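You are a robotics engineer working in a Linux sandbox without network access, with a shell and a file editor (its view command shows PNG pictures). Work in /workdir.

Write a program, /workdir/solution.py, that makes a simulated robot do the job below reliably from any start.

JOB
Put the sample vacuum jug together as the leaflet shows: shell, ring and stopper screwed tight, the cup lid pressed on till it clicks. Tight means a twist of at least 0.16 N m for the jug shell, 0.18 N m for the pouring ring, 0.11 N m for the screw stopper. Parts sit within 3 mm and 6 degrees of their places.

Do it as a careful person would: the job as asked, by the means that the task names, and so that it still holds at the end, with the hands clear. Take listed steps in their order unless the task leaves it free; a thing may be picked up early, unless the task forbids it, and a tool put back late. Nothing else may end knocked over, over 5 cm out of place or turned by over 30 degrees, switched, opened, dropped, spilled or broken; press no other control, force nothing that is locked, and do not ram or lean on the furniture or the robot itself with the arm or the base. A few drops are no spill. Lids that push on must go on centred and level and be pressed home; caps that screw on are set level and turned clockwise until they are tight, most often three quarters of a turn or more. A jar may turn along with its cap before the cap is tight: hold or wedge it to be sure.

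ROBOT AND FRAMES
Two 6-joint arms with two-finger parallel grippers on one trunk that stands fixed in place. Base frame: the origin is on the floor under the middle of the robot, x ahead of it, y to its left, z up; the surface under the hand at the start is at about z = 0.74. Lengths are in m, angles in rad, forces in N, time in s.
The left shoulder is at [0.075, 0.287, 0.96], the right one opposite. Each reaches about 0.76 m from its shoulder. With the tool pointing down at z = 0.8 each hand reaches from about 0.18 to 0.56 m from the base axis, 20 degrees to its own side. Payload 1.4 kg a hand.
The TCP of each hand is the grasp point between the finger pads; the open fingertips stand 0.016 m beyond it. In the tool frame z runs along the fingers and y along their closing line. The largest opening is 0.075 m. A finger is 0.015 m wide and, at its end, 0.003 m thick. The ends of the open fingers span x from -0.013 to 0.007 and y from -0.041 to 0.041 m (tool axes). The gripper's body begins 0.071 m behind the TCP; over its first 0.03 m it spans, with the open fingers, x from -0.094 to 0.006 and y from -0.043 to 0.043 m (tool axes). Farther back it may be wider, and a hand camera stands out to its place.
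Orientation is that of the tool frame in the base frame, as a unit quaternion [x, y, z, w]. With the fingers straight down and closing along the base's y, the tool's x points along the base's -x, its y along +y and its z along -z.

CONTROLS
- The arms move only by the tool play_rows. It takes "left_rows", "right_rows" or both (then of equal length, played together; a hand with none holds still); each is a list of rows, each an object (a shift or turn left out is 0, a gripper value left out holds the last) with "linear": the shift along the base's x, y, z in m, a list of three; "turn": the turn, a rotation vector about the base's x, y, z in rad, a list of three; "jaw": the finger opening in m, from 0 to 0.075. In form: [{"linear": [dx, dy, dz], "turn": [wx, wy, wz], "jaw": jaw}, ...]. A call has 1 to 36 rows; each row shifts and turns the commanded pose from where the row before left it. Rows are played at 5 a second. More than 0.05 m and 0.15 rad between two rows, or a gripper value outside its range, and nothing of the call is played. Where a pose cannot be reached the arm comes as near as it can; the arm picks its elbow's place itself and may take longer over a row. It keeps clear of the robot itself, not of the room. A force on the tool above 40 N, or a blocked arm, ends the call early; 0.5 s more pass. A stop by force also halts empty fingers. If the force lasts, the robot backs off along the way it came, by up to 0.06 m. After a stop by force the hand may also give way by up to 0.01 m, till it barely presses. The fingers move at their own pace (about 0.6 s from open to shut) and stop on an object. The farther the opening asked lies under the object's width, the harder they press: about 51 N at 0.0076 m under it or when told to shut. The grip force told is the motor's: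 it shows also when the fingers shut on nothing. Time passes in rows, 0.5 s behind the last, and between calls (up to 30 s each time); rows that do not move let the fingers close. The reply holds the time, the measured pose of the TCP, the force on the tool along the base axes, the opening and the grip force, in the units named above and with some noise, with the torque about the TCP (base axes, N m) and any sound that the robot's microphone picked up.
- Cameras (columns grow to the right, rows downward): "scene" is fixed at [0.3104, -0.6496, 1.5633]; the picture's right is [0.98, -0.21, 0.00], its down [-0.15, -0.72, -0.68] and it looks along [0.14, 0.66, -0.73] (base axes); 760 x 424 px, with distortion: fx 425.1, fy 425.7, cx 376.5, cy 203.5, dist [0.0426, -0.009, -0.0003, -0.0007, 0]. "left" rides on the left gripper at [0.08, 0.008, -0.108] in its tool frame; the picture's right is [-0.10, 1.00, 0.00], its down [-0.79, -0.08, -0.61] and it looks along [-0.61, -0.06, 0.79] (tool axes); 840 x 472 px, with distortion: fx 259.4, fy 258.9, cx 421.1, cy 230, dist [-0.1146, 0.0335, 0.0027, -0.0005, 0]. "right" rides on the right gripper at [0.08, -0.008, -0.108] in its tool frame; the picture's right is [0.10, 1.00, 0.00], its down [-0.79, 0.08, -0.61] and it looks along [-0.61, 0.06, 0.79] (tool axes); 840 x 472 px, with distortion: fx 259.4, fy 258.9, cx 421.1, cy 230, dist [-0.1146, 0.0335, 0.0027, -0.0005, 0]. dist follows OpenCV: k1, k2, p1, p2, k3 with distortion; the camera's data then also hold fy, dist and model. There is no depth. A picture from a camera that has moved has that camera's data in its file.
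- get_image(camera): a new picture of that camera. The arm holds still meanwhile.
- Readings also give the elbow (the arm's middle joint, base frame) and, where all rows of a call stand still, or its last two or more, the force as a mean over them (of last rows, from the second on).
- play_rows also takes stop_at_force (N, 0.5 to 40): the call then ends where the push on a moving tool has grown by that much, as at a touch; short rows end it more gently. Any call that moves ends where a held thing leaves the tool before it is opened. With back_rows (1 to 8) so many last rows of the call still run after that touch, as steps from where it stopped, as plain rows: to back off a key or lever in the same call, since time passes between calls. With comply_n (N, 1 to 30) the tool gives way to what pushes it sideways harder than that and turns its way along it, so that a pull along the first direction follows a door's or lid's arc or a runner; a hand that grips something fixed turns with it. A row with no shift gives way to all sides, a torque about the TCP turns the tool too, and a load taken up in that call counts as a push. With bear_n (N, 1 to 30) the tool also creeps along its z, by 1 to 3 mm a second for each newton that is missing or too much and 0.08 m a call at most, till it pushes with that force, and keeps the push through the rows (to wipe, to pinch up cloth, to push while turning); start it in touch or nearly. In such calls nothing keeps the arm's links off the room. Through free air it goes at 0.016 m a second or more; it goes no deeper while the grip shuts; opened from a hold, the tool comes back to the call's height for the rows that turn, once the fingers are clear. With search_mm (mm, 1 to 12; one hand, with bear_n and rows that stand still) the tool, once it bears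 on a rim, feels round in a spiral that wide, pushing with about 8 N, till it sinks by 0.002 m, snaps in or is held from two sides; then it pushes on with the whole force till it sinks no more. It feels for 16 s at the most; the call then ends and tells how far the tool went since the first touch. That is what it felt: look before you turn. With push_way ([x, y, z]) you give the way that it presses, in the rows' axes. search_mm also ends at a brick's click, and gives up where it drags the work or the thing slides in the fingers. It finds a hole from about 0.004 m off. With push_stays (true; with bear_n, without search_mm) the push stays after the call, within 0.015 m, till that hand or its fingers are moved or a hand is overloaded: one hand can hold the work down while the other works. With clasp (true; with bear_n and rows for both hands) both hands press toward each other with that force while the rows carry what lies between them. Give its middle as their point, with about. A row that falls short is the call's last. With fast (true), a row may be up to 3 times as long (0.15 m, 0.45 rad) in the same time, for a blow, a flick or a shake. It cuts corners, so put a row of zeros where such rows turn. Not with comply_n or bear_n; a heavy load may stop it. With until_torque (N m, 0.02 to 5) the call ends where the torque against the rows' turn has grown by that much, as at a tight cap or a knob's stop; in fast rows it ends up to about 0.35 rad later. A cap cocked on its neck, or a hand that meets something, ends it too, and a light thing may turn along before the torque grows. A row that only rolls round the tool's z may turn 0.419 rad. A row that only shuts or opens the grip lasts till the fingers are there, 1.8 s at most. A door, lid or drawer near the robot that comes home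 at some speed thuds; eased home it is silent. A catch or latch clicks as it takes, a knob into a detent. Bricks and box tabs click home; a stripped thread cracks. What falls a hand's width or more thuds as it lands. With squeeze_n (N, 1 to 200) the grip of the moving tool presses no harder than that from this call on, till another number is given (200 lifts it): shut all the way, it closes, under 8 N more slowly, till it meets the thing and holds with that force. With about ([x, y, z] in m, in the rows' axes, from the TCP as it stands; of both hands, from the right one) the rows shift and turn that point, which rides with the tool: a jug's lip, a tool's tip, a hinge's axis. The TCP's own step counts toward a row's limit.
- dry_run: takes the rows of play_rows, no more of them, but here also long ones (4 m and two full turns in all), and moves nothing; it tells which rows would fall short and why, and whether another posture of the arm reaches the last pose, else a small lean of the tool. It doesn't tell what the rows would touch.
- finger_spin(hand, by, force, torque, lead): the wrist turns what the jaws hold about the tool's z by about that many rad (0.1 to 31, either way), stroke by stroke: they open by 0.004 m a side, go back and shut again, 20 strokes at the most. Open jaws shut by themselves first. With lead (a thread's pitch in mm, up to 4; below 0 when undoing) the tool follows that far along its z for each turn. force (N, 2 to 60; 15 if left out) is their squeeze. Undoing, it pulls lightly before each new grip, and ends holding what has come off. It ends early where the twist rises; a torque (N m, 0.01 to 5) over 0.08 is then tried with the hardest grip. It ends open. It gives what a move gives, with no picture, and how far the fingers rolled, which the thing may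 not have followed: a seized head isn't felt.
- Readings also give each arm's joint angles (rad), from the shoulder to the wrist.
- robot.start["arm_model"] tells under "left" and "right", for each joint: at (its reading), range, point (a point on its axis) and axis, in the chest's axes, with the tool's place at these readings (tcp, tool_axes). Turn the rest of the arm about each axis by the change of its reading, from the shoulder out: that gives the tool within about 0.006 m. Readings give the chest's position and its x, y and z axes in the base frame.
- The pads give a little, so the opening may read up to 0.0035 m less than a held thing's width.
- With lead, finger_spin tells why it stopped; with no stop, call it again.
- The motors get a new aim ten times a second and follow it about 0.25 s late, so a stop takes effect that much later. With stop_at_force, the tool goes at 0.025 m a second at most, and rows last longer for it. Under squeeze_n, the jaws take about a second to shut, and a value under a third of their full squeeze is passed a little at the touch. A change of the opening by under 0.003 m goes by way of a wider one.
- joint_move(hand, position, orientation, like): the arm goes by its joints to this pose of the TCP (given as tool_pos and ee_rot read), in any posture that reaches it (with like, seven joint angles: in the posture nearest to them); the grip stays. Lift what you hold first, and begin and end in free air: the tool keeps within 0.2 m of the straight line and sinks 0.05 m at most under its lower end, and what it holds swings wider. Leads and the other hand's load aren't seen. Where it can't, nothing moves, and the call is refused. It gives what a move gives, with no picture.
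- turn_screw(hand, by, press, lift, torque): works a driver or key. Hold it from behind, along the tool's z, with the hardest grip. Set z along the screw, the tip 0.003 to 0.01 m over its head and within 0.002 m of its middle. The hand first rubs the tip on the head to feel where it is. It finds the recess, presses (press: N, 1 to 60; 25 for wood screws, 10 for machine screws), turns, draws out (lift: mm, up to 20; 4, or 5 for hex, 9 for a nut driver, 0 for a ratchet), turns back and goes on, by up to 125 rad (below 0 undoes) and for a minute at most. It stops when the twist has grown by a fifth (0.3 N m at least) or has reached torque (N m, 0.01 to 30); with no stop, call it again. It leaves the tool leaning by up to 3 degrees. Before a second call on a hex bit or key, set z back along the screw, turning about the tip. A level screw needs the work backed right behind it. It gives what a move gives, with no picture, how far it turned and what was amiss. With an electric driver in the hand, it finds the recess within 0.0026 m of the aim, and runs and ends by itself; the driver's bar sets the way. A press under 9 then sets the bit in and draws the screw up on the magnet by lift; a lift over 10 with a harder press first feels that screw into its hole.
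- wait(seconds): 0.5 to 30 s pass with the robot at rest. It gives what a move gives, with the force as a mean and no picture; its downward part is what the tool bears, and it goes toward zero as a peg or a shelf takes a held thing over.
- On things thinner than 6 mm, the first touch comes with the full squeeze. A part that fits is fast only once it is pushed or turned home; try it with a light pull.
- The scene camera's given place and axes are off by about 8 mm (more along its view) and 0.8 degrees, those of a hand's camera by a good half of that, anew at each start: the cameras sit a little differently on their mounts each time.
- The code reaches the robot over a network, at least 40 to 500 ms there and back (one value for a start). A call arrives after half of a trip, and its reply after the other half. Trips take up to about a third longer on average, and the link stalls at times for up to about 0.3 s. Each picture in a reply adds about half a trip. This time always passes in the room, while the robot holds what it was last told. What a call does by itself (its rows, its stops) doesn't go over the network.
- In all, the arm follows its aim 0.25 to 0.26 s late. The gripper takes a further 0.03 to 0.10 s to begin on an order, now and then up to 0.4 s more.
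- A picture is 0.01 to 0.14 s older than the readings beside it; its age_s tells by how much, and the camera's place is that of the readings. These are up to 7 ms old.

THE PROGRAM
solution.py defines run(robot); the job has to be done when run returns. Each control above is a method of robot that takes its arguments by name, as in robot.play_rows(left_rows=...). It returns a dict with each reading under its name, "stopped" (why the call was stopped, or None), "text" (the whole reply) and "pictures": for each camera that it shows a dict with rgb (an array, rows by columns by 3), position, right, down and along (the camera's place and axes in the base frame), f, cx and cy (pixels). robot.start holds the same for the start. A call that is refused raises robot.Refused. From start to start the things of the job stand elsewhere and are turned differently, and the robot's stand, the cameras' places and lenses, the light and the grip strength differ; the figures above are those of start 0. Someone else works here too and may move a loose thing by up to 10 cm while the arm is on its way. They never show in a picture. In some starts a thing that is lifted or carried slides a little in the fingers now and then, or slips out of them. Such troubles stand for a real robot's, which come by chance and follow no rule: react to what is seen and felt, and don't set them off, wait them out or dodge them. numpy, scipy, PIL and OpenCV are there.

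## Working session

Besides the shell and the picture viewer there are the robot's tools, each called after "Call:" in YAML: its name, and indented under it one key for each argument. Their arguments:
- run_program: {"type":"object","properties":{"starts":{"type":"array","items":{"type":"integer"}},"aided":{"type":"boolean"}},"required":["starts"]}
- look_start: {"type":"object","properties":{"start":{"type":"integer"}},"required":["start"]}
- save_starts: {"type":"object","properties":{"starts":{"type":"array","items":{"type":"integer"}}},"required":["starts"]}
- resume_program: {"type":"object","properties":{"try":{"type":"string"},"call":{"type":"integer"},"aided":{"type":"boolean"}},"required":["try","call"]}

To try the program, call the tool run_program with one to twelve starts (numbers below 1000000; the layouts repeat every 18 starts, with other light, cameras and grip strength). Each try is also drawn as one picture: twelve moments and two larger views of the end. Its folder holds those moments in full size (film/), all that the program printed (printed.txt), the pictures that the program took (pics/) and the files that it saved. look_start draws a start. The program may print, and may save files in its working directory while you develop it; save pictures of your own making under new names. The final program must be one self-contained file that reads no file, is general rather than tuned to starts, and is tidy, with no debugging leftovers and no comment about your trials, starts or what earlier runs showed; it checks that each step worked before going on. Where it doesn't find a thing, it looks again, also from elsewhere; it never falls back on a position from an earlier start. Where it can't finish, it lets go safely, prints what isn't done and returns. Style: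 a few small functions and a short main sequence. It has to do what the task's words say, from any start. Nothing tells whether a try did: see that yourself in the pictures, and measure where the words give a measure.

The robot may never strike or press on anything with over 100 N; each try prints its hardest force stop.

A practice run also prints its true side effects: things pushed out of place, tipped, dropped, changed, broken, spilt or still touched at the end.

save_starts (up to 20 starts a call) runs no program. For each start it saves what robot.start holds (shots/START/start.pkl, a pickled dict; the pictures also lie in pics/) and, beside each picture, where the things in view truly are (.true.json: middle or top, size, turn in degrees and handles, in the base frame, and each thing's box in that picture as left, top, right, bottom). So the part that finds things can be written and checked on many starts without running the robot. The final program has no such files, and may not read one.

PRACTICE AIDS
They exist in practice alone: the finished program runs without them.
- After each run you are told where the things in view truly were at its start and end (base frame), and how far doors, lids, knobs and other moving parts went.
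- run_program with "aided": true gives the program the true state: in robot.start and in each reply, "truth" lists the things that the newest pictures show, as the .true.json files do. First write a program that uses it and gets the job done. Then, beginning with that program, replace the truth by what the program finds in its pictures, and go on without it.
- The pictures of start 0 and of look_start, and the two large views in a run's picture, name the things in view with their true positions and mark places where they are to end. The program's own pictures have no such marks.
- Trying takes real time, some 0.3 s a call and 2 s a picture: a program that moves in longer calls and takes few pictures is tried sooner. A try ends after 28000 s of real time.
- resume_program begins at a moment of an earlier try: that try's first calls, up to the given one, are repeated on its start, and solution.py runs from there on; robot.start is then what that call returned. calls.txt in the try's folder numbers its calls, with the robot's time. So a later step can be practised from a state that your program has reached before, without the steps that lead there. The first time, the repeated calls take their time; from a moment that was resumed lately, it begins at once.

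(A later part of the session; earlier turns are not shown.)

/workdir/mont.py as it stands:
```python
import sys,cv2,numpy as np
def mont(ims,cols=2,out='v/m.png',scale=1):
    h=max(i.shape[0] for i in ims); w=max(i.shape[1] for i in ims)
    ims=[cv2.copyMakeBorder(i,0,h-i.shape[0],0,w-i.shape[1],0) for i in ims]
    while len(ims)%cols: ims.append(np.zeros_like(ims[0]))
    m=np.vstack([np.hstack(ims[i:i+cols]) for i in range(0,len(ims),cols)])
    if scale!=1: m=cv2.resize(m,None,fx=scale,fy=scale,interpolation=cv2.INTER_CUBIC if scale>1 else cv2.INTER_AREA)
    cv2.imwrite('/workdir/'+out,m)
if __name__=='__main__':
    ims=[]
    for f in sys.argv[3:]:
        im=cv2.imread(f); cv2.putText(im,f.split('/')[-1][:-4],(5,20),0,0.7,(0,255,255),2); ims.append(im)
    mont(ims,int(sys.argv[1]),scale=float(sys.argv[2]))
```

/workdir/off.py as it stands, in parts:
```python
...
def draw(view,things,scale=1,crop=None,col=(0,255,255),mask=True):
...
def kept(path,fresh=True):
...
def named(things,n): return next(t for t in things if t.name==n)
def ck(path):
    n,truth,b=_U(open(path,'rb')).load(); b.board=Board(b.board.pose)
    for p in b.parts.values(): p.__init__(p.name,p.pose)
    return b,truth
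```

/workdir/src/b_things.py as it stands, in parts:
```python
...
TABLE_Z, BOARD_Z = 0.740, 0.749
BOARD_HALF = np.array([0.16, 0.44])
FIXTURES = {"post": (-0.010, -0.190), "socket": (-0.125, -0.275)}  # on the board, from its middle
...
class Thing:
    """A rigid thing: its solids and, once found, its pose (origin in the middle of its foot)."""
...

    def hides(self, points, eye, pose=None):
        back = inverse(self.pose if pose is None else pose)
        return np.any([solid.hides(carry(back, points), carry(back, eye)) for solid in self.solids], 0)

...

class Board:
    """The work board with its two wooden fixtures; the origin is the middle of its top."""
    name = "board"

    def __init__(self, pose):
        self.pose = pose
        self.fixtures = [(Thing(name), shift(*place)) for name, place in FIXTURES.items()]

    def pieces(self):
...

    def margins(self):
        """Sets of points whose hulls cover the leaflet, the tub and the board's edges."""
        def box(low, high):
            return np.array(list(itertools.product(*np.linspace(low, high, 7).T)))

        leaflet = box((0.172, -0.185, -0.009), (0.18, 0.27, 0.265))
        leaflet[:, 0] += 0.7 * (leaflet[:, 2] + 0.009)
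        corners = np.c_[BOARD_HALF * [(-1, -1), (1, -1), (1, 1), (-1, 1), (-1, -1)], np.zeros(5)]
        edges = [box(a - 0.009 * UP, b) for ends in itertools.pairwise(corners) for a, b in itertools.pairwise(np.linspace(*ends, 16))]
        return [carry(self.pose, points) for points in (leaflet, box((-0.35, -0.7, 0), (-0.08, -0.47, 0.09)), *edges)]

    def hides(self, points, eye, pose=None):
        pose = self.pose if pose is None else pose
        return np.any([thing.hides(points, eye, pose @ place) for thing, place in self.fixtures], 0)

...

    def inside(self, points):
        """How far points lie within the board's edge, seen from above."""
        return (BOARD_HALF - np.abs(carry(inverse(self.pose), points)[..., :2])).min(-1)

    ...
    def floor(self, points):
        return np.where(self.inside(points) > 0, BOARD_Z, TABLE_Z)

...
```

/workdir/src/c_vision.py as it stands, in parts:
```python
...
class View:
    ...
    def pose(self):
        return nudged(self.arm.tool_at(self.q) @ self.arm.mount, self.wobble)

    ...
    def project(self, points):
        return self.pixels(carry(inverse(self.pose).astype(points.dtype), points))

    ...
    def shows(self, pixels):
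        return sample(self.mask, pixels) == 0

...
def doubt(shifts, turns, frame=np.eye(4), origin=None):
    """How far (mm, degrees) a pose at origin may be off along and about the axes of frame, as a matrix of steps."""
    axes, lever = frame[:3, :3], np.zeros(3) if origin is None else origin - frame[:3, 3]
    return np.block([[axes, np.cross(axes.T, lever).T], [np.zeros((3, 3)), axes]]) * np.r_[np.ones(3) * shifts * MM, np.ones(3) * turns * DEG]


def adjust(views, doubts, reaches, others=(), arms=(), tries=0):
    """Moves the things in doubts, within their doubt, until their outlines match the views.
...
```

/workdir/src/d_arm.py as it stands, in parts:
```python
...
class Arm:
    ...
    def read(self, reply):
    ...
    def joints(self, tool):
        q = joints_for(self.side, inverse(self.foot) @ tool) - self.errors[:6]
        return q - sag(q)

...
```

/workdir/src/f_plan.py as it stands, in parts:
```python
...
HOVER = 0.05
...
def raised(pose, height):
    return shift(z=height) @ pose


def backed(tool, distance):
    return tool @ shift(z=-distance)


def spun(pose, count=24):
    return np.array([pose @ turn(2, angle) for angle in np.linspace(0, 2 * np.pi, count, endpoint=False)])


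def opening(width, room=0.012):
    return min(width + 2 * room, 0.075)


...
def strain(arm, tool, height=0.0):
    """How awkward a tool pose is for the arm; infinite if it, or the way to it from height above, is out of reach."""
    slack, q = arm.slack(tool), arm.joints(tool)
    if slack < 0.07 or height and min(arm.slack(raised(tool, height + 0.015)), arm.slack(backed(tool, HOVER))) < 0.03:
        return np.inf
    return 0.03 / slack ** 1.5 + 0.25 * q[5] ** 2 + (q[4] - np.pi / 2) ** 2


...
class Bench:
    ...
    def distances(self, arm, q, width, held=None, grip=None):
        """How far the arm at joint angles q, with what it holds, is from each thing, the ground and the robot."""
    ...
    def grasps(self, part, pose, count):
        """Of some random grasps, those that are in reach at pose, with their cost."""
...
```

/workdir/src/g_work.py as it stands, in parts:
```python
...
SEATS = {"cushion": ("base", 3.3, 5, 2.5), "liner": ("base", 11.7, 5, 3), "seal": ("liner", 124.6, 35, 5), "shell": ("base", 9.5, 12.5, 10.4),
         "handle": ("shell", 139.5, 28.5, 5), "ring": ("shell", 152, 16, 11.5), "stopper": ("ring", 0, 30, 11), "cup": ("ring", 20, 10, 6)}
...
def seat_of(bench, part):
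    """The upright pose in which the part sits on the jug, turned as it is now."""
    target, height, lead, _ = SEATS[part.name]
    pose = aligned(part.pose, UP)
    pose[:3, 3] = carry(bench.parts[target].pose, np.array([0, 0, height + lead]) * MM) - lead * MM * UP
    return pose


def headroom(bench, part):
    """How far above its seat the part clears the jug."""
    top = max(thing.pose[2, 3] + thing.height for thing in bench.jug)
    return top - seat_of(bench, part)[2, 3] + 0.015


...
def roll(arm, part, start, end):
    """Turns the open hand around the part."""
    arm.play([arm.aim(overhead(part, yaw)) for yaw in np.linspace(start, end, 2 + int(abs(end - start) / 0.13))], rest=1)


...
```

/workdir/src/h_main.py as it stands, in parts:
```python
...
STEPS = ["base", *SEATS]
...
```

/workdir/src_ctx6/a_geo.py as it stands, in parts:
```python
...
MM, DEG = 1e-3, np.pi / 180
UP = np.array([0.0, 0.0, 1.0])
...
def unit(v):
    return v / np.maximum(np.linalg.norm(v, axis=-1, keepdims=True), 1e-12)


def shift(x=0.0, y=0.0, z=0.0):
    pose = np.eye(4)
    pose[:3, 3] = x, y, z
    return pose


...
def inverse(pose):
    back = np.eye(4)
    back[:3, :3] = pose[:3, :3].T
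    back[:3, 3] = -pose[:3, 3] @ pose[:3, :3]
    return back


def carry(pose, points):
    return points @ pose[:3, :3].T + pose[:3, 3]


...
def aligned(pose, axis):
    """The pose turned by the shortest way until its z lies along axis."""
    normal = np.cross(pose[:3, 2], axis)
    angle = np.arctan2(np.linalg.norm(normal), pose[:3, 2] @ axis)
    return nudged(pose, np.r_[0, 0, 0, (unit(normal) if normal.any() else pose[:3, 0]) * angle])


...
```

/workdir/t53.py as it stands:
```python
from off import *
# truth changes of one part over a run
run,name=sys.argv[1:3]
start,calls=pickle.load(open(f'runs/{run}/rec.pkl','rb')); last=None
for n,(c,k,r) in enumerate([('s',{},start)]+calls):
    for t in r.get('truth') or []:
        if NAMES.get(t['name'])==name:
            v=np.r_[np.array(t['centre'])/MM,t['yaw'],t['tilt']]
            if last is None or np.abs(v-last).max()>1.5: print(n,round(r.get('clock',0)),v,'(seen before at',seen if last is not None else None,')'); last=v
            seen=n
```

```bash
cd /workdir; python3 t53.py 016_start44 stopper | head -4; python3 t53.py 016_start52 cushion | head -4; cat > t57.py <<'E'
from off import *
for run in sys.argv[1:]:
    b,truth=ck(f'runs/{run}/ck_trouble1.pkl'); p=b.parts['liner']
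    print(run,'liner foot',p.pose[:3,3],'axis',p.pose[:3,2],'jug',b.jug[0].pose[:3,3],'board',b.board.pose[:3,3]); print({n:np.round(t.pose[:2,3],3).tolist() for n,t in b.parts.items()})
    goals=spun(seat_of(b,p)); h=headroom(b,p); why=collections.Counter(); n=0
    for start,g in b.grasps(p,p.pose,12000):
        n+=1; tool=p.pose@inverse(g.grip); tilt=np.arccos(-g.grip[2,2])/DEG*np.sign(-g.grip[0,2])
        end=min(strain(g.arm,goal@inverse(g.grip),h) for goal in goals)
        d={}
        for way in (tool,backed(tool,0.028),backed(tool,HOVER)):
            for k,v in b.distances(g.arm,g.arm.joints(way),opening(g.width)).items():
                k=getattr(k,'name',k); d[k]=min(d.get(k,9),v)
        bad=tuple(k for k,v in d.items() if v<(0 if k in('ground','liner') else 0.002))
        why[(g.arm.name,int(np.floor(tilt/15)*15),bool(end<np.inf),bad)]+=1
    for k in sorted(why): print('  ',k,why[k])
E
python3 t57.py 016_start42 016_start52
```

```text
0 0 [ 386. -143.  763. -163.    0.] (seen before at None )
640 1113 [ 328. -128.  763. -163.    0.] (seen before at 639 )
641 1114 [ 310. -124.  763. -164.    0.] (seen before at 640 )
689 1227 [ 307. -126.  808. -164.    1.] (seen before at 688 )
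0 0 [ 318.  355.  746. -119.    0.] (seen before at None )
56 114 [ 316.  407.  748. -125.    1.] (seen before at 55 )
57 115 [ 316.  446.  746. -132.    0.] (seen before at 56 )
104 203 [ 314.  445.  793. -132.    0.] (seen before at 103 )
016_start42 liner foot [0.345 0.264 0.779] axis [-1.     0.028 -0.006] jug [ 0.27  -0.002  0.742] board [ 0.554 -0.08   0.749]
{'shell': [0.533, 0.328], 'base': [0.27, -0.002], 'cushion': [0.269, -0.0], 'cup': [0.451, -0.242], 'ring': [0.317, -0.245], 'stopper': [0.472, -0.341], 'seal': [0.391, -0.138], 'liner': [0.345, 0.264], 'handle': [0.574, -0.48]}
   ('left', -120, False, ()) 22
   ('left', -120, False, ('board',)) 11
   ('left', -120, False, ('board', 'ground')) 5
   ('left', -120, False, ('board', 'liner')) 6
   ('left', -120, False, ('liner',)) 3
   ('left', -120, False, ('robot',)) 2
   ('left', -105, False, ()) 27
   ('left', -105, False, ('board',)) 86
   ('left', -105, False, ('board', 'base')) 1
   ('left', -105, False, ('board', 'base', 'cushion', 'ground')) 7
   ('left', -105, False, ('board', 'base', 'ground')) 1
   ('left', -105, False, ('board', 'ground')) 16
   ('left', -105, False, ('board', 'robot')) 3
   ('left', -105, False, ('robot',)) 46
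   ('left', -90, False, ()) 2
   ('left', -90, False, ('board',)) 20
   ('left', -90, False, ('board', 'base')) 1
   ('left', -90, False, ('board', 'base', 'cushion', 'ground')) 5
   ('left', -90, False, ('board', 'ground')) 4
   ('left', -90, False, ('board', 'robot')) 14
   ('left', -90, False, ('robot',)) 23
   ('left', -90, True, ('board',)) 16
   ('left', -90, True, ('board', 'base')) 1
   ('left', -90, True, ('board', 'base', 'cushion', 'ground')) 5
   ('left', -90, True, ('board', 'base', 'ground')) 6
   ('left', -90, True, ('board', 'ground', 'robot')) 4
   ('left', -90, True, ('board', 'robot')) 58
   ('left', -90, True, ('robot',)) 7
   ('left', -75, True, ('board',)) 30
   ('left', -75, True, ('board', 'ground')) 13
   ('left', -75, True, ('board', 'ground', 'robot')) 11
   ('left', -75, True, ('board', 'robot')) 92
   ('left', -60, True, ('board',)) 1
   ('left', -60, True, ('board', 'ground')) 3
   ('left', -60, True, ('board', 'ground', 'robot')) 20
   ('left', -60, True, ('board', 'robot')) 78
   ('left', -45, True, ('board', 'ground', 'robot')) 14
   ('left', -45, True, ('board', 'robot')) 58
   ('left', -30, True, ('board', 'ground', 'robot')) 10
   ('left', -30, True, ('board', 'robot')) 4
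   ('left', 0, True, ('board', 'ground', 'robot')) 63
   ('left', 15, True, ('board', 'ground', 'robot')) 423
   ('left', 30, True, ('board', 'ground', 'robot')) 479
   ('left', 45, True, ('board', 'ground', 'robot')) 69
   ('left', 45, True, ('board', 'robot')) 19
   ('left', 60, True, ('board', 'ground', 'robot')) 41
   ('left', 60, True, ('board', 'robot')) 46
   ('left', 75, False, ('board',)) 3
   ('left', 75, False, ('board', 'ground')) 2
   ('left', 75, False, ('board', 'ground', 'robot')) 4
   ('left', 75, False, ('board', 'robot')) 4
   ('left', 75, True, ('board',)) 8
   ('left', 75, True, ('board', 'ground')) 12
   ('left', 75, True, ('board', 'ground', 'robot')) 20
   ('left', 75, True, ('board', 'robot')) 29
   ('left', 90, False, ('board',)) 25
   ('left', 90, False, ('board', 'base', 'ground')) 5
   ('left', 90, False, ('board', 'ground')) 17
   ('left', 90, False, ('board', 'ground', 'robot')) 9
   ('left', 90, False, ('board', 'robot')) 5
   ('left', 105, False, ('board',)) 7
   ('left', 105, False, ('board', 'base')) 1
   ('left', 105, False, ('board', 'base', 'cushion', 'ground')) 1
   ('left', 105, False, ('board', 'base', 'ground')) 2
   ('left', 105, False, ('board', 'ground')) 7
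   ('right', -120, False, ()) 1
   ('right', -120, False, ('board',)) 8
   ('right', -120, False, ('board', 'ground')) 3
   ('right', -120, False, ('board', 'liner')) 2
   ('right', -105, False, ()) 10
   ('right', -105, False, ('board',)) 56
   ('right', -105, False, ('board', 'ground')) 4
   ('right', -105, False, ('robot',)) 1
   ('right', -90, False, ()) 1
   ('right', -90, False, ('board',)) 20
   ('right', -90, False, ('board', 'ground')) 1
   ('right', -90, False, ('board', 'robot')) 1
   ('right', -90, False, ('robot',)) 2
   ('right', -90, True, ('board',)) 23
   ('right', -90, True, ('board', 'ground')) 3
   ('right', -90, True, ('board', 'robot')) 9
   ('right', -75, True, ('board',)) 40
   ('right', -75, True, ('board', 'ground')) 3
   ('right', -75, True, ('board', 'robot')) 39
   ('right', -60, True, ('board',)) 1
   ('right', -60, True, ('board', 'ground', 'robot')) 1
   ('right', -60, True, ('board', 'robot')) 76
   ('right', -45, True, ('board', 'ground', 'robot')) 1
   ('right', -45, True, ('board', 'robot')) 68
   ('right', -30, True, ('board', 'ground', 'robot')) 27
   ('right', -30, True, ('board', 'robot')) 3
   ('right', 15, True, ('board', 'ground', 'robot')) 94
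   ('right', 30, True, ('board', 'ground', 'robot')) 306
   ('right', 45, True, ('board', 'ground', 'robot')) 39
   ('right', 45, True, ('board', 'robot')) 27
   ('right', 60, True, ('board', 'ground', 'robot')) 18
   ('right', 60, True, ('board', 'robot')) 45
   ('right', 75, False, ('board',)) 1
   ('right', 75, False, ('board', 'ground')) 1
   ('right', 75, False, ('board', 'robot')) 11
   ('right', 75, True, ('board',)) 4
   ('right', 75, True, ('board', 'ground')) 4
   ('right', 75, True, ('board', 'ground', 'robot')) 3
   ('right', 75, True, ('board', 'robot')) 57
   ('right', 90, False, ('board',)) 35
   ('right', 90, False, ('board', 'ground')) 3
   ('right', 90, False, ('board', 'robot')) 51
   ('right', 105, False, ('board',)) 18
   ('right', 105, False, ('board', 'robot')) 3
016_start52 liner foot [0.321 0.248 0.78 ] axis [-1.    -0.013 -0.011] jug [ 0.27  -0.003  0.742] board [0.553 0.22  0.749]
{'shell': [0.553, 0.414], 'base': [0.27, -0.003], 'cup': [0.634, 0.072], 'liner': [0.321, 0.248], 'ring': [0.41, -0.104], 'stopper': [0.429, -0.201], 'seal': [0.508, -0.19], 'cushion': [0.269, -0.001], 'handle': [0.641, -0.055]}
   ('left', -120, False, ()) 3
   ('left', -120, False, ('board',)) 28
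   ('left', -120, False, ('board', 'ground')) 11
   ('left', -120, False, ('board', 'liner')) 5
   ('left', -120, False, ('board', 'liner', 'robot')) 1
   ('left', -120, False, ('board', 'robot')) 10
   ('left', -120, False, ('robot',)) 1
   ('left', -105, False, ()) 10
   ('left', -105, False, ('board',)) 57
   ('left', -105, False, ('board', 'base')) 4
   ('left', -105, False, ('board', 'base', 'cushion')) 1
   ('left', -105, False, ('board', 'base', 'cushion', 'ground')) 3
   ('left', -105, False, ('board', 'ground')) 7
   ('left', -105, False, ('board', 'ground', 'robot')) 5
   ('left', -105, False, ('board', 'robot')) 75
   ('left', -105, False, ('robot',)) 4
   ('left', -90, False, ('board',)) 24
   ('left', -90, False, ('board', 'base')) 6
   ('left', -90, False, ('board', 'ground', 'robot')) 9
   ('left', -90, False, ('board', 'robot')) 54
   ('left', -90, True, ('board',)) 23
   ('left', -90, True, ('board', 'base', 'ground')) 1
   ('left', -90, True, ('board', 'ground', 'robot')) 3
   ('left', -90, True, ('board', 'robot')) 56
   ('left', -75, True, ('board',)) 61
   ('left', -75, True, ('board', 'ground')) 10
   ('left', -75, True, ('board', 'ground', 'robot')) 5
   ('left', -75, True, ('board', 'robot')) 50
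   ('left', -60, True, ('board',)) 38
   ('left', -60, True, ('board', 'ground')) 16
   ('left', -60, True, ('board', 'ground', 'robot')) 12
   ('left', -60, True, ('board', 'robot')) 38
   ('left', -45, True, ('board',)) 1
   ('left', -45, True, ('board', 'ground')) 2
   ('left', -45, True, ('board', 'ground', 'robot')) 23
   ('left', -45, True, ('board', 'robot')) 59
   ('left', -30, True, ('board', 'ground', 'robot')) 9
   ('left', -30, True, ('board', 'robot')) 3
   ('left', 0, True, ('board', 'ground', 'robot')) 73
   ('left', 15, True, ('board', 'ground', 'robot')) 650
   ('left', 30, True, ('board', 'ground', 'robot')) 527
   ('left', 30, True, ('board', 'robot')) 52
   ('left', 45, True, ('board', 'ground', 'robot')) 68
   ('left', 45, True, ('board', 'robot')) 29
   ('left', 60, True, ('board', 'ground')) 6
   ('left', 60, True, ('board', 'ground', 'robot')) 27
   ('left', 60, True, ('board', 'robot')) 66
   ('left', 75, False, ('board',)) 3
   ('left', 75, False, ('board', 'ground', 'robot')) 1
   ('left', 75, False, ('board', 'robot')) 1
   ('left', 75, True, ('board',)) 14
   ('left', 75, True, ('board', 'ground')) 15
   ('left', 75, True, ('board', 'ground', 'robot')) 13
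   ('left', 75, True, ('board', 'robot')) 41
   ('left', 90, False, ('board',)) 27
   ('left', 90, False, ('board', 'ground')) 9
   ('left', 90, False, ('board', 'ground', 'robot')) 16
   ('left', 90, False, ('board', 'robot')) 14
   ('left', 105, False, ('board',)) 8
   ('left', 105, False, ('board', 'base')) 1
   ('left', 105, False, ('board', 'ground', 'robot')) 3
   ('left', 105, False, ('board', 'robot')) 2
   ('right', -120, False, ('board',)) 15
   ('right', -120, False, ('board', 'ground')) 2
   ('right', -120, False, ('board', 'liner')) 1
   ('right', -120, False, ('board', 'liner', 'ground')) 1
   ('right', -105, False, ()) 8
   ('right', -105, False, ('board',)) 63
   ('right', -105, False, ('board', 'ground')) 8
   ('right', -90, False, ('board',)) 35
   ('right', -90, False, ('board', 'ground')) 2
   ('right', -90, False, ('board', 'robot')) 1
   ('right', -90, True, ('board',)) 28
   ('right', -90, True, ('board', 'ground')) 1
   ('right', -90, True, ('board', 'robot')) 7
   ('right', -75, True, ('board',)) 65
   ('right', -75, True, ('board', 'ground')) 1
   ('right', -75, True, ('board', 'robot')) 28
   ('right', -60, True, ('board',)) 46
   ('right', -60, True, ('board', 'ground')) 3
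   ('right', -60, True, ('board', 'robot')) 36
   ('right', -45, True, ('board',)) 3
   ('right', -45, True, ('board', 'robot')) 81
   ('right', -30, True, ('board', 'ground', 'robot')) 31
   ('right', -30, True, ('board', 'robot')) 7
   ('right', 15, True, ('board', 'ground', 'robot')) 138
   ('right', 30, True, ('board', 'ground', 'robot')) 358
   ('right', 30, True, ('board', 'robot')) 26
   ('right', 45, True, ('board', 'ground', 'robot')) 51
   ('right', 45, True, ('board', 'robot')) 36
   ('right', 60, True, ('board', 'ground')) 2
   ('right', 60, True, ('board', 'ground', 'robot')) 10
   ('right', 60, True, ('board', 'robot')) 61
   ('right', 75, False, ('board',)) 1
   ('right', 75, False, ('board', 'robot')) 5
   ('right', 75, True, ('board',)) 14
   ('right', 75, True, ('board', 'ground')) 5
   ('right', 75, True, ('board', 'robot')) 46
   ('right', 90, False, ('board',)) 33
   ('right', 90, False, ('board', 'robot')) 34
   ('right', 105, False, ('board',)) 15
   ('right', 105, False, ('board', 'ground')) 1
   ('right', 105, False, ('board', 'robot')) 6
```

```bash
cd /workdir && cat > t58.py <<'E'
from off import *
ims=[]
for run in ('016_start52','016_start42'):
    views,things,truth=kept(f'runs/{run}/keep/032_survey.pkl'); p=named(things,'liner'); c=carry(p.pose,np.array([0,0,0.13]))
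    views=sorted([v for v in views if v.shows(v.project(c[None]))[0]],key=lambda v:np.linalg.norm(v.pose[:3,3]-c))[:3]
    for v in views:
        im=draw(v,[p],mask=False)
        for x,z,col in ((0.162,0.86,(0,0,255)),(0.162,0.79,(0,255,0))):
            for u in v.project(np.array([(x,y,z) for y in np.arange(-0.4,0.5,0.02)])): cv2.circle(im,(int(u[0]),int(u[1])),1,col,-1)
        ims.append(cv2.resize(im,(630,354),interpolation=cv2.INTER_AREA))
mont(ims,3)
E
python3 t58.py; grep -v -E "^\[[0-9]+\]   (sink|turn|fit|loose)|checkpoint|\] find " runs/016_start48/out.txt | grep -E "liner|TROUBLE" | cut -c1-190 | head -14
```

```text
[132] plan liner 2000 1 5.45
[132] plan liner 6000 2 4.87
[132] plan liner 30000 3 4.83
[132] plan liner 2000 1 4.83
[132] plan liner 6000 5 4.83
[132] plan liner 30000 38 4.83
[134] pick liner left width 0.0345 tilt 58 match 0.45 moved [ 7.238  0.462  0.15  -0.132 -0.007  2.243] off truth [ 2.487 -0.063 -0.736] lean 90.3/91 age 0
[148]  measure liner 0.44 [-2.997 -2.084 -0.024 -0.287  0.056 -1.202] off truth [ 1.736 -2.252  0.892] lean 90.4/91 age 0
[151]  measure liner 0.51 [-1.579  1.032 -0.19   0.479  0.538 -0.029] off truth [ 0.165 -2.007 -0.775] lean 3.7/4 age 0
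[151] TROUBLE the jug is not where it was
[154]  measure liner 0.35 [ 6.673  0.717 -3.314  1.162  0.066  2.22 ] off truth [ 0.716 -0.718  0.967] lean 87.5/87 age 0
[168] set down liner 0.33 [-49.39   -7.916   4.16 ] lean 95.0/91 age 0
[168] TROUBLE the liner has not stayed where it was put
[230] plan liner 2000 1 5.81
```

View /workdir/v/m.png

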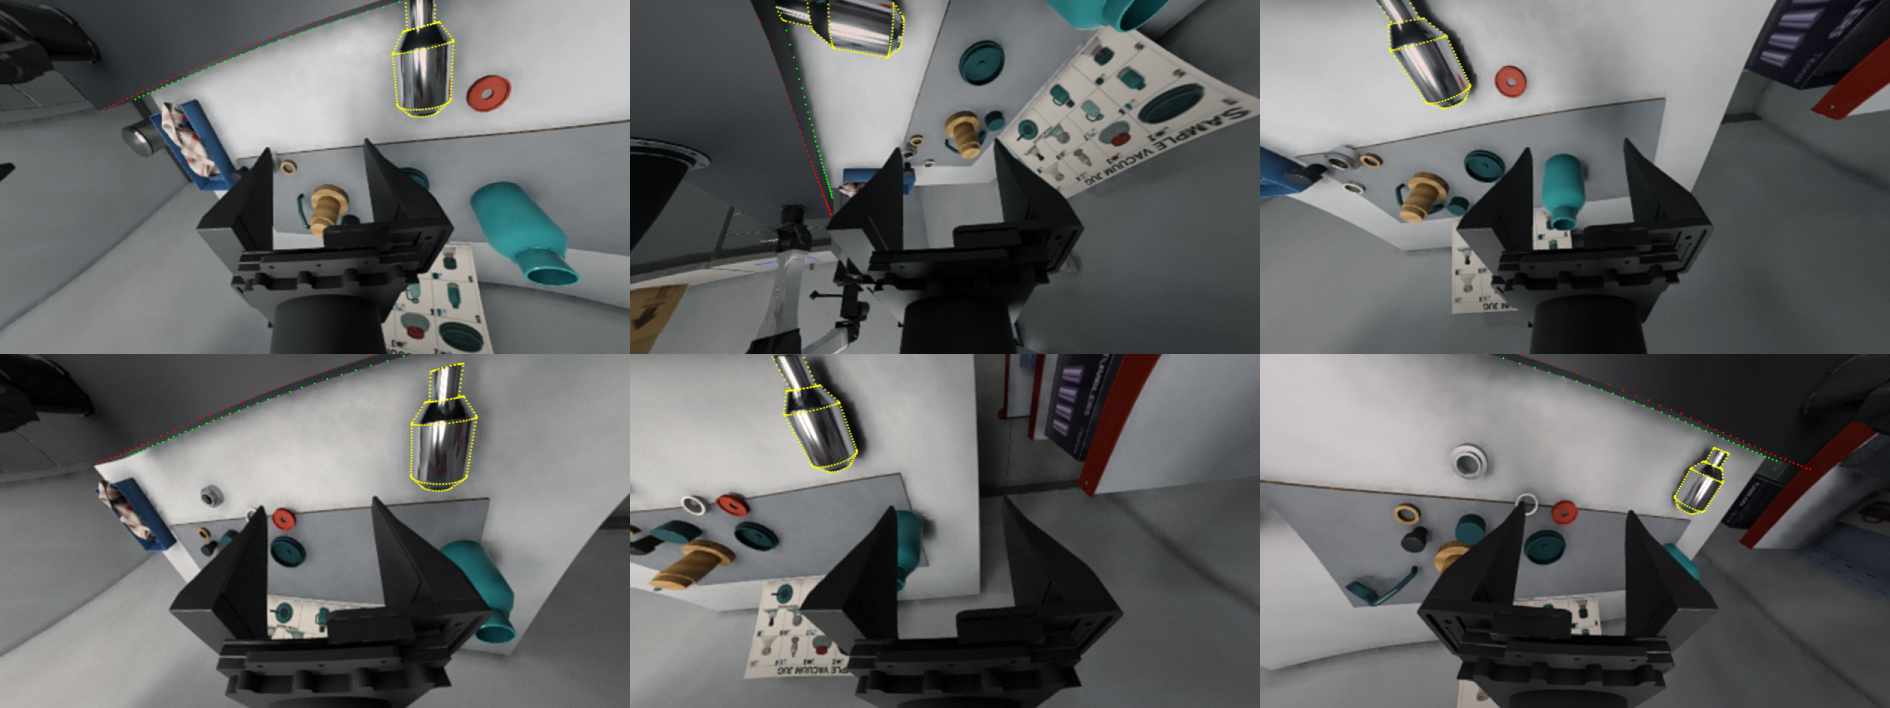

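```bash
cd /workdir && python3 t53.py 016_start48 liner | awk '$1<330' | cut -c1-90 | head -50; grep -E "^\[(15[5-9]|16[0-8])\]   sink" runs/016_start48/out.txt | cut -c1-150; grep -E "^\[(13[4-9]|14[0-8])\]  (at grasp|closed)" runs/016_start48/out.txt | cut -c1-200
```

```text
0 0 [490. 599. 779.   2.  91.] (seen before at None )
147 328 [487. 597. 809.   2.  91.] (seen before at 146 )
149 337 [503. 114. 986. -71.   8.] (seen before at 148 )
150 341 [ 262.    6.  860. -112.    4.] (seen before at 149 )
152 352 [572. 478. 929. -14.  69.] (seen before at 151 )
153 355 [494. 603. 816.   6.  87.] (seen before at 152 )
155 357 [492. 601. 781.   4.  89.] (seen before at 154 )
157 360 [491. 599. 783.   3.  90.] (seen before at 156 )
160 363 [492. 600. 787.   4.  90.] (seen before at 159 )
162 366 [493. 602. 785.   4.  90.] (seen before at 161 )
163 367 [493. 602. 780.   4.  90.] (seen before at 162 )
165 369 [495. 604. 783.   4.  90.] (seen before at 164 )
166 371 [496. 604. 779.   4.  91.] (seen before at 165 )
167 372 [532. 610. 779.   6.  91.] (seen before at 166 )
168 0 [545. 611. 779.   5.  91.] (seen before at 167 )
169 377 [541. 611. 779.   5.  91.] (seen before at 168 )
239 560 [541. 610. 779.   2.  93.] (seen before at 238 )
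240 562 [538. 607. 812.   3.  92.] (seen before at 239 )
242 572 [484.  28. 965. -15.  20.] (seen before at 241 )
243 575 [262.   9. 865. -34.   4.] (seen before at 242 )
245 586 [658. 388. 968.  12.  47.] (seen before at 244 )
246 590 [542. 614. 816.   9.  90.] (seen before at 245 )
248 592 [542. 614. 780.   6.  90.] (seen before at 247 )
249 594 [542. 613. 782.   5.  91.] (seen before at 248 )
250 595 [542. 613. 784.   5.  91.] (seen before at 249 )
251 596 [542. 612. 786.   4.  91.] (seen before at 250 )
252 597 [541. 612. 782.   4.  91.] (seen before at 251 )
253 598 [541. 612. 779.   4.  91.] (seen before at 252 )
306 726 [541. 612. 813.   6.  90.] (seen before at 305 )
308 736 [538. 151. 983.   6.  24.] (seen before at 307 )
309 740 [261.   8. 863. -32.   4.] (seen before at 308 )
311 746 [511.   4. 871.   5.   4.] (seen before at 310 )
313 748 [512.   5. 833.   5.   5.] (seen before at 312 )
314 749 [517.   2. 838.   5.   3.] (seen before at 313 )
316 752 [518.   1. 840.   5.   3.] (seen before at 315 )
319 755 [519.   1. 842.   5.   3.] (seen before at 318 )
320 756 [521.   0. 844.   5.   2.] (seen before at 319 )
321 758 [522.  -1. 840.   5.   2.] (seen before at 320 )
322 759 [521.   0. 835.   5.   2.] (seen before at 321 )
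323 760 [521.   0. 831.   5.   2.] (seen before at 322 )
325 763 [518.   3. 829.   5.   0.] (seen before at 324 )
[161]   sink 4.5 0.57 [-0.92  -1.196 -9.175  0.088 -0.022 -0.075] [ 0.1  0.1 -1.4] [ 0.14  0.06 -0.02]
[162]   sink -0.5 0.96 [-1.357 -1.54  -7.012 -0.057  0.07   0.037] [-1.2 -2.7 -0.7] [0.14 0.06 0.04]
[163]   sink -5.5 0.81 [-1.105 -2.491 -1.613 -0.245  0.156 -0.02 ] [ 0.8  0.5 -1.3] [0.13 0.   0.  ]
[164]   sink -10.5 1.43 [-2.009 -2.702 -1.596  0.296  0.283 -0.181] [-0.9 -1.  -0.4] [0.09 0.01 0.  ]
[145]  at grasp [-0.447 -0.195 -1.118 -0.166  0.138 -0.097] [0.8 0.7 0.2] [-1.003 -1.631 -4.099 -0.123  0.264  0.179]
[146]  closed 0.0347 [-1.2 -0.2  0.8]
```

```bash
cd /workdir && rm -rf src_ctx7 && cp -r src src_ctx7 && python3 - <<'E'
import re
p='src/b_things.py'; s=open(p).read()
old=s[s.index('class Board:'):s.index('    def margins(self):')]
new='''class Group:
    """Things that move as one, with its origin at pose."""

    def __init__(self, pose, things):
        self.pose, self.members = pose, [(thing, inverse(pose) @ thing.pose) for thing in things]

    def pieces(self):
        return [piece for thing, place in self.members for piece in thing.pieces(self.pose @ place)]

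    def hides(self, points, eye, pose=None):
        pose = self.pose if pose is None else pose
        return np.any([thing.hides(points, eye, pose @ place) for thing, place in self.members], 0)

    def contours(self, eye, step, pose):
        return [thing.outline(eye, step, pose @ place) for thing, place in self.members]

    def outline(self, eye, step, pose):
        points, tangents = (np.vstack(column) for column in zip(*self.contours(eye, step, pose)))
        seen = ~self.hides(points + 3 * MM * unit(eye - points), eye, pose)
        return points[seen], tangents[seen]


class Board(Group):
    """The work board with its two wooden fixtures; the origin is the middle of its top."""

    def __init__(self, pose):
        super().__init__(pose, [Thing(name, pose @ shift(*place)) for name, place in FIXTURES.items()])
        self.name = "board" #D

'''
s=s.replace(old,new)
old=s[s.index('    def hides(self, points, eye, pose=None):\n        pose = self.pose if pose is None else pose\n        return np.any([thing.hides(points, eye, pose @ place) for thing, place in self.fixtures]'):s.index('    def inside(self, points):')]
new='''    def contours(self, eye, step, pose):
        lines = super().contours(eye, step, pose)
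        corners = carry(pose, np.c_[BOARD_HALF * [(-1, -1), (1, -1), (1, 1), (-1, 1)], np.zeros(4)])
        for a, b in zip(corners, np.roll(corners, -1, 0)):
            points, way = np.linspace(a, b, int(np.linalg.norm(b - a) / step / 1.5)), unit(b - a)
            for drop in (0, BOARD_Z - TABLE_Z)[:1 + ((eye - a) @ np.cross(way, UP) > 0.05)]:
                lines.append((points - drop * UP, np.tile(way, (len(points), 1))))
        return lines

'''
s=s.replace(old,new).replace('for thing, place in self.fixtures]','for thing, place in self.members]')
open(p,'w').write(s)
E
grep -n "fixtures" src/*.py; cat > t60.py <<'E'
# offline: group fit on kept inspect views
from off import *
RANDOM=np.random.default_rng(0)
def sits(things,jug,part,views,h0):
    tgt,height=SEATS[part.name][:2]; others=[t for t in things if t not in jug]
    seat=shift(*named(things,tgt).pose[:3,3])@shift(z=height*MM)
    part.pose=shift(*(seat-part.pose)[:3,3])@aligned(part.pose,UP); part.pose=raised(part.pose,h0)
    st=np.r_[RANDOM.normal(size=2)*2.5*MM,TABLE_Z-jug[0].pose[2,3]]
    for t in jug: t.pose=shift(*st)@t.pose
    origin=shift(*carry(part.pose,part.middle*(0,0,1))); g=Group(origin,[t for t in jug if t is not part] )
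    m=adjust(views,{g:doubt((3.5,3.5,1.5),(0.3,0.3,0))},(10,4,2.5),others+[part],tries=200)[g] if MODE==0 else None
    if MODE==1:
        g=Group(origin,jug); m=adjust(views,{g:doubt((3.5,3.5,1.5),(0.3,0.3,0))},(10,4,2.5),others,tries=200)[g]
    for t in jug: t.pose=shift(*(g.pose-origin)[:3,3])@t.pose
    before=part.pose
    pm=adjust(views,{part:doubt((0.7,0.7,2.5),(1,1,0),origin,part.pose[:3,3])},(6,4,2.5),things,tries=100)[part]
    return m,pm,before,h0+(part.pose-before)[2,3]
MODE=int(sys.argv[1]); NOM={'cushion':0.747,'liner':0.8315,'seal':0.882,'shell':0.834,'handle':0.851,'ring':0.917,'stopper':0.925,'cup':0.939}
res=collections.defaultdict(list)
for run in sys.argv[2:]:
    for f in sorted(glob.glob(f'runs/{run}/keep/*inspect_*.pkl')):
        n=f.split('_')[-1][:-4]
        if n=='handle': continue
        views,things,truth=kept(f); part=named(things,n); jug=[named(things,x) for x in STEPS[:STEPS.index(n)+1]]
        old=carry(part.pose,part.middle)-truth[n]['centre']; th=truth[n]['centre'][2]-NOM[n]
        m,pm,before,h=sits(things,jug,part,views,max(0,th+RANDOM.normal()*1.5*MM))
        res[n].append(np.r_[m,pm,old/MM,(carry(before,part.middle)-truth[n]['centre'])[:2]/MM,(jug[0].pose[2,3]-TABLE_Z)/MM,(carry(part.pose,part.middle)-truth[n]['centre'])[:2]/MM,(h-th)/MM])
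np.set_printoptions(precision=2)
print('cols: m pm | old xyz | jug xyz | part xy | h err')
for n,r in res.items(): r=np.array(r); print(n,len(r),'min',r[:,:2].min(0),'mean',r.mean(0),'\n        max',np.abs(r[:,2:]).max(0),'sd',r[:,2:].std(0))
E
(OMP_NUM_THREADS=1 python3 t60.py 0 016_start39 016_start40 016_start44 016_start48 016_start50 > v/a.txt 2>&1 &  OMP_NUM_THREADS=1 python3 t60.py 1 016_start39 016_start40 016_start44 016_start48 016_start50 > v/b.txt 2>&1; wait); cat v/a.txt v/b.txt
```

```text
src/b_things.py:160:    """The work board with its two wooden fixtures; the origin is the middle of its top."""
src/b_things.py:203:        """Distance from the fixtures, the leaflet behind the board, the tub beside it and the robot's platform."""
src/b_things.py:208:        fixtures = [thing.distance(points, self.pose @ place) for thing, place in self.members]
src/b_things.py:209:        return np.min([leaflet, tub, platform, *fixtures], 0)
Traceback (most recent call last):
  File "/workdir/t60.py", line 24, in <module>
    views,things,truth=kept(f); part=named(things,n); jug=[named(things,x) for x in STEPS[:STEPS.index(n)+1]]
                       ~~~~^^^
  File "/workdir/off.py", line 55, in kept
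    if t.name=='board': t.__init__(t.pose)
       ^^^^^^
AttributeError: 'Board' object has no attribute 'name'
Traceback (most recent call last):
  File "/workdir/t60.py", line 24, in <module>
    views,things,truth=kept(f); part=named(things,n); jug=[named(things,x) for x in STEPS[:STEPS.index(n)+1]]
                       ~~~~^^^
  File "/workdir/off.py", line 55, in kept
    if t.name=='board': t.__init__(t.pose)
       ^^^^^^
AttributeError: 'Board' object has no attribute 'name'
```

```bash
cd /workdir && python3 - <<'E'
p='src/b_things.py'; s=open(p).read()
s=s.replace('        self.name = "board" #D\n','').replace('the origin is the middle of its top."""\n','the origin is the middle of its top."""\n    name = "board" #D\n')
open(p,'w').write(s)
E
(OMP_NUM_THREADS=1 python3 t60.py 0 016_start39 016_start40 016_start44 016_start48 016_start50 > v/a.txt 2>&1 &  OMP_NUM_THREADS=1 python3 t60.py 1 016_start39 016_start40 016_start44 016_start48 016_start50 > v/b.txt 2>&1; wait); cat v/a.txt v/b.txt
```

```text
cols: m pm | old xyz | jug xyz | part xy | h err
cushion 5 min [0.48 0.48] mean [ 0.52  0.55  0.22 -0.27 -1.28 -0.12 -0.21  0.76 -0.05 -0.25 -4.02] 
        max [1.2  2.64 1.8  1.14 1.49 1.07 1.13 1.89 4.36] sd [0.93 1.35 0.41 0.77 1.12 0.28 0.84 0.99 0.18]
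stopper 58 min [0.41 0.13] mean [ 0.57  0.41 -0.47  0.11  1.49 -0.25 -0.13 -0.06 -0.3  -0.02  1.58] 
        max [6.16 2.16 7.96 3.08 1.78 1.42 2.89 1.94 4.54] sd [1.67 0.82 1.76 1.21 0.63 0.59 1.14 0.7  1.41]
cup 20 min [0.6 0.5] mean [ 0.67  0.59 -2.57 -1.37  1.37 -0.99  0.2  -0.4  -1.26  0.02  0.53] 
        max [4.54 4.92 3.4  3.01 1.22 4.27 2.99 1.18 4.06] sd [1.46 3.1  1.62 1.24 0.65 1.3  1.1  0.69 1.28]
liner 5 min [0.35 0.53] mean [ 0.46  0.59 -0.28 -0.08 -0.72  0.13  0.33  0.7  -0.15  0.1  -1.59] 
        max [1.38 0.61 1.76 1.02 1.16 0.94 1.14 0.71 2.6 ] sd [0.81 0.41 0.55 0.67 0.59 0.28 0.69 0.49 0.56]
seal 5 min [0.41 0.59] mean [ 0.48  0.63 -0.12  0.58 -1.72  0.22  0.48 -0.35  0.14  0.59 -1.86] 
        max [1.35 1.16 2.41 1.08 1.61 0.7  1.84 1.56 2.2 ] sd [0.82 0.44 0.44 0.67 1.01 0.31 0.86 0.85 0.45]
shell 30 min [0.25 0.51] mean [ 0.43  0.59 -0.7   0.04  0.54  0.06 -0.61 -0.89 -0.45 -0.25  1.6 ] 
        max [2.71 2.07 1.25 2.82 2.9  2.48 2.54 2.1  3.79] sd [1.21 0.99 0.43 1.68 1.22 1.01 1.4  1.01 1.08]
ring 35 min [0.35 0.46] mean [ 0.48  0.63 -1.3  -0.13  0.14 -0.7   0.32 -0.94 -1.08  0.07  1.37] 
        max [2.98 1.58 0.91 2.85 3.08 4.31 2.87 1.88 4.37] sd [0.89 0.7  0.35 1.33 1.36 1.99 0.98 0.76 1.78]
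cols: m pm | old xyz | jug xyz | part xy | h err
cushion 5 min [0.38 0.46] mean [ 0.43  0.55  0.22 -0.27 -1.28 -0.21  0.01  0.35 -0.08 -0.13 -3.64] 
        max [1.2  2.64 1.8  1.39 1.55 0.63 1.31 1.92 4.06] sd [0.93 1.35 0.41 0.89 1.28 0.27 0.88 1.06 0.33]
stopper 58 min [0.41 0.13] mean [ 0.54  0.41 -0.47  0.11  1.49 -0.22 -0.14  0.42 -0.26 -0.04  1.21] 
        max [6.16 2.16 7.96 3.21 2.19 2.06 2.89 2.26 4.34] sd [1.67 0.82 1.76 1.23 0.66 0.75 1.17 0.72 1.64]
cup 20 min [0.57 0.49] mean [ 0.63  0.59 -2.57 -1.37  1.37 -1.11  0.24 -0.41 -1.33  0.05  0.54] 
        max [4.54 4.92 3.4  2.83 1.52 2.56 2.93 1.4  2.38] sd [1.46 3.1  1.62 1.08 0.77 1.22 1.02 0.75 1.25]
liner 5 min [0.48 0.53] mean [ 0.54  0.59 -0.28 -0.08 -0.72 -0.32  0.18 -1.01 -0.29  0.02 -0.03] 
        max [1.38 0.61 1.76 1.12 1.01 2.   1.23 0.74 1.06] sd [0.81 0.41 0.55 0.62 0.58 0.64 0.72 0.5  0.58]
seal 5 min [0.43 0.59] mean [ 0.47  0.63 -0.12  0.58 -1.72  0.04  0.37 -0.63  0.03  0.47 -1.47] 
        max [1.35 1.16 2.41 1.16 1.7  1.18 1.73 1.5  2.08] sd [0.82 0.44 0.44 0.67 0.89 0.35 0.86 0.72 0.46]
shell 30 min [0.41 0.51] mean [ 0.53  0.59 -0.7   0.04  0.54 -0.69 -0.11  0.56 -0.74 -0.06  0.26] 
        max [2.71 2.07 1.25 2.58 1.97 4.25 2.71 2.01 2.82] sd [1.21 0.99 0.43 1.26 1.   1.13 1.28 1.02 1.14]
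ring 35 min [0.35 0.48] mean [ 0.52  0.63 -1.3  -0.13  0.14 -1.32 -0.2   0.52 -1.31 -0.15  0.06] 
        max [2.98 1.58 0.91 2.93 1.6  3.23 2.93 1.47 3.48] sd [0.89 0.7  0.35 0.91 0.71 1.26 0.89 0.68 1.24]
```

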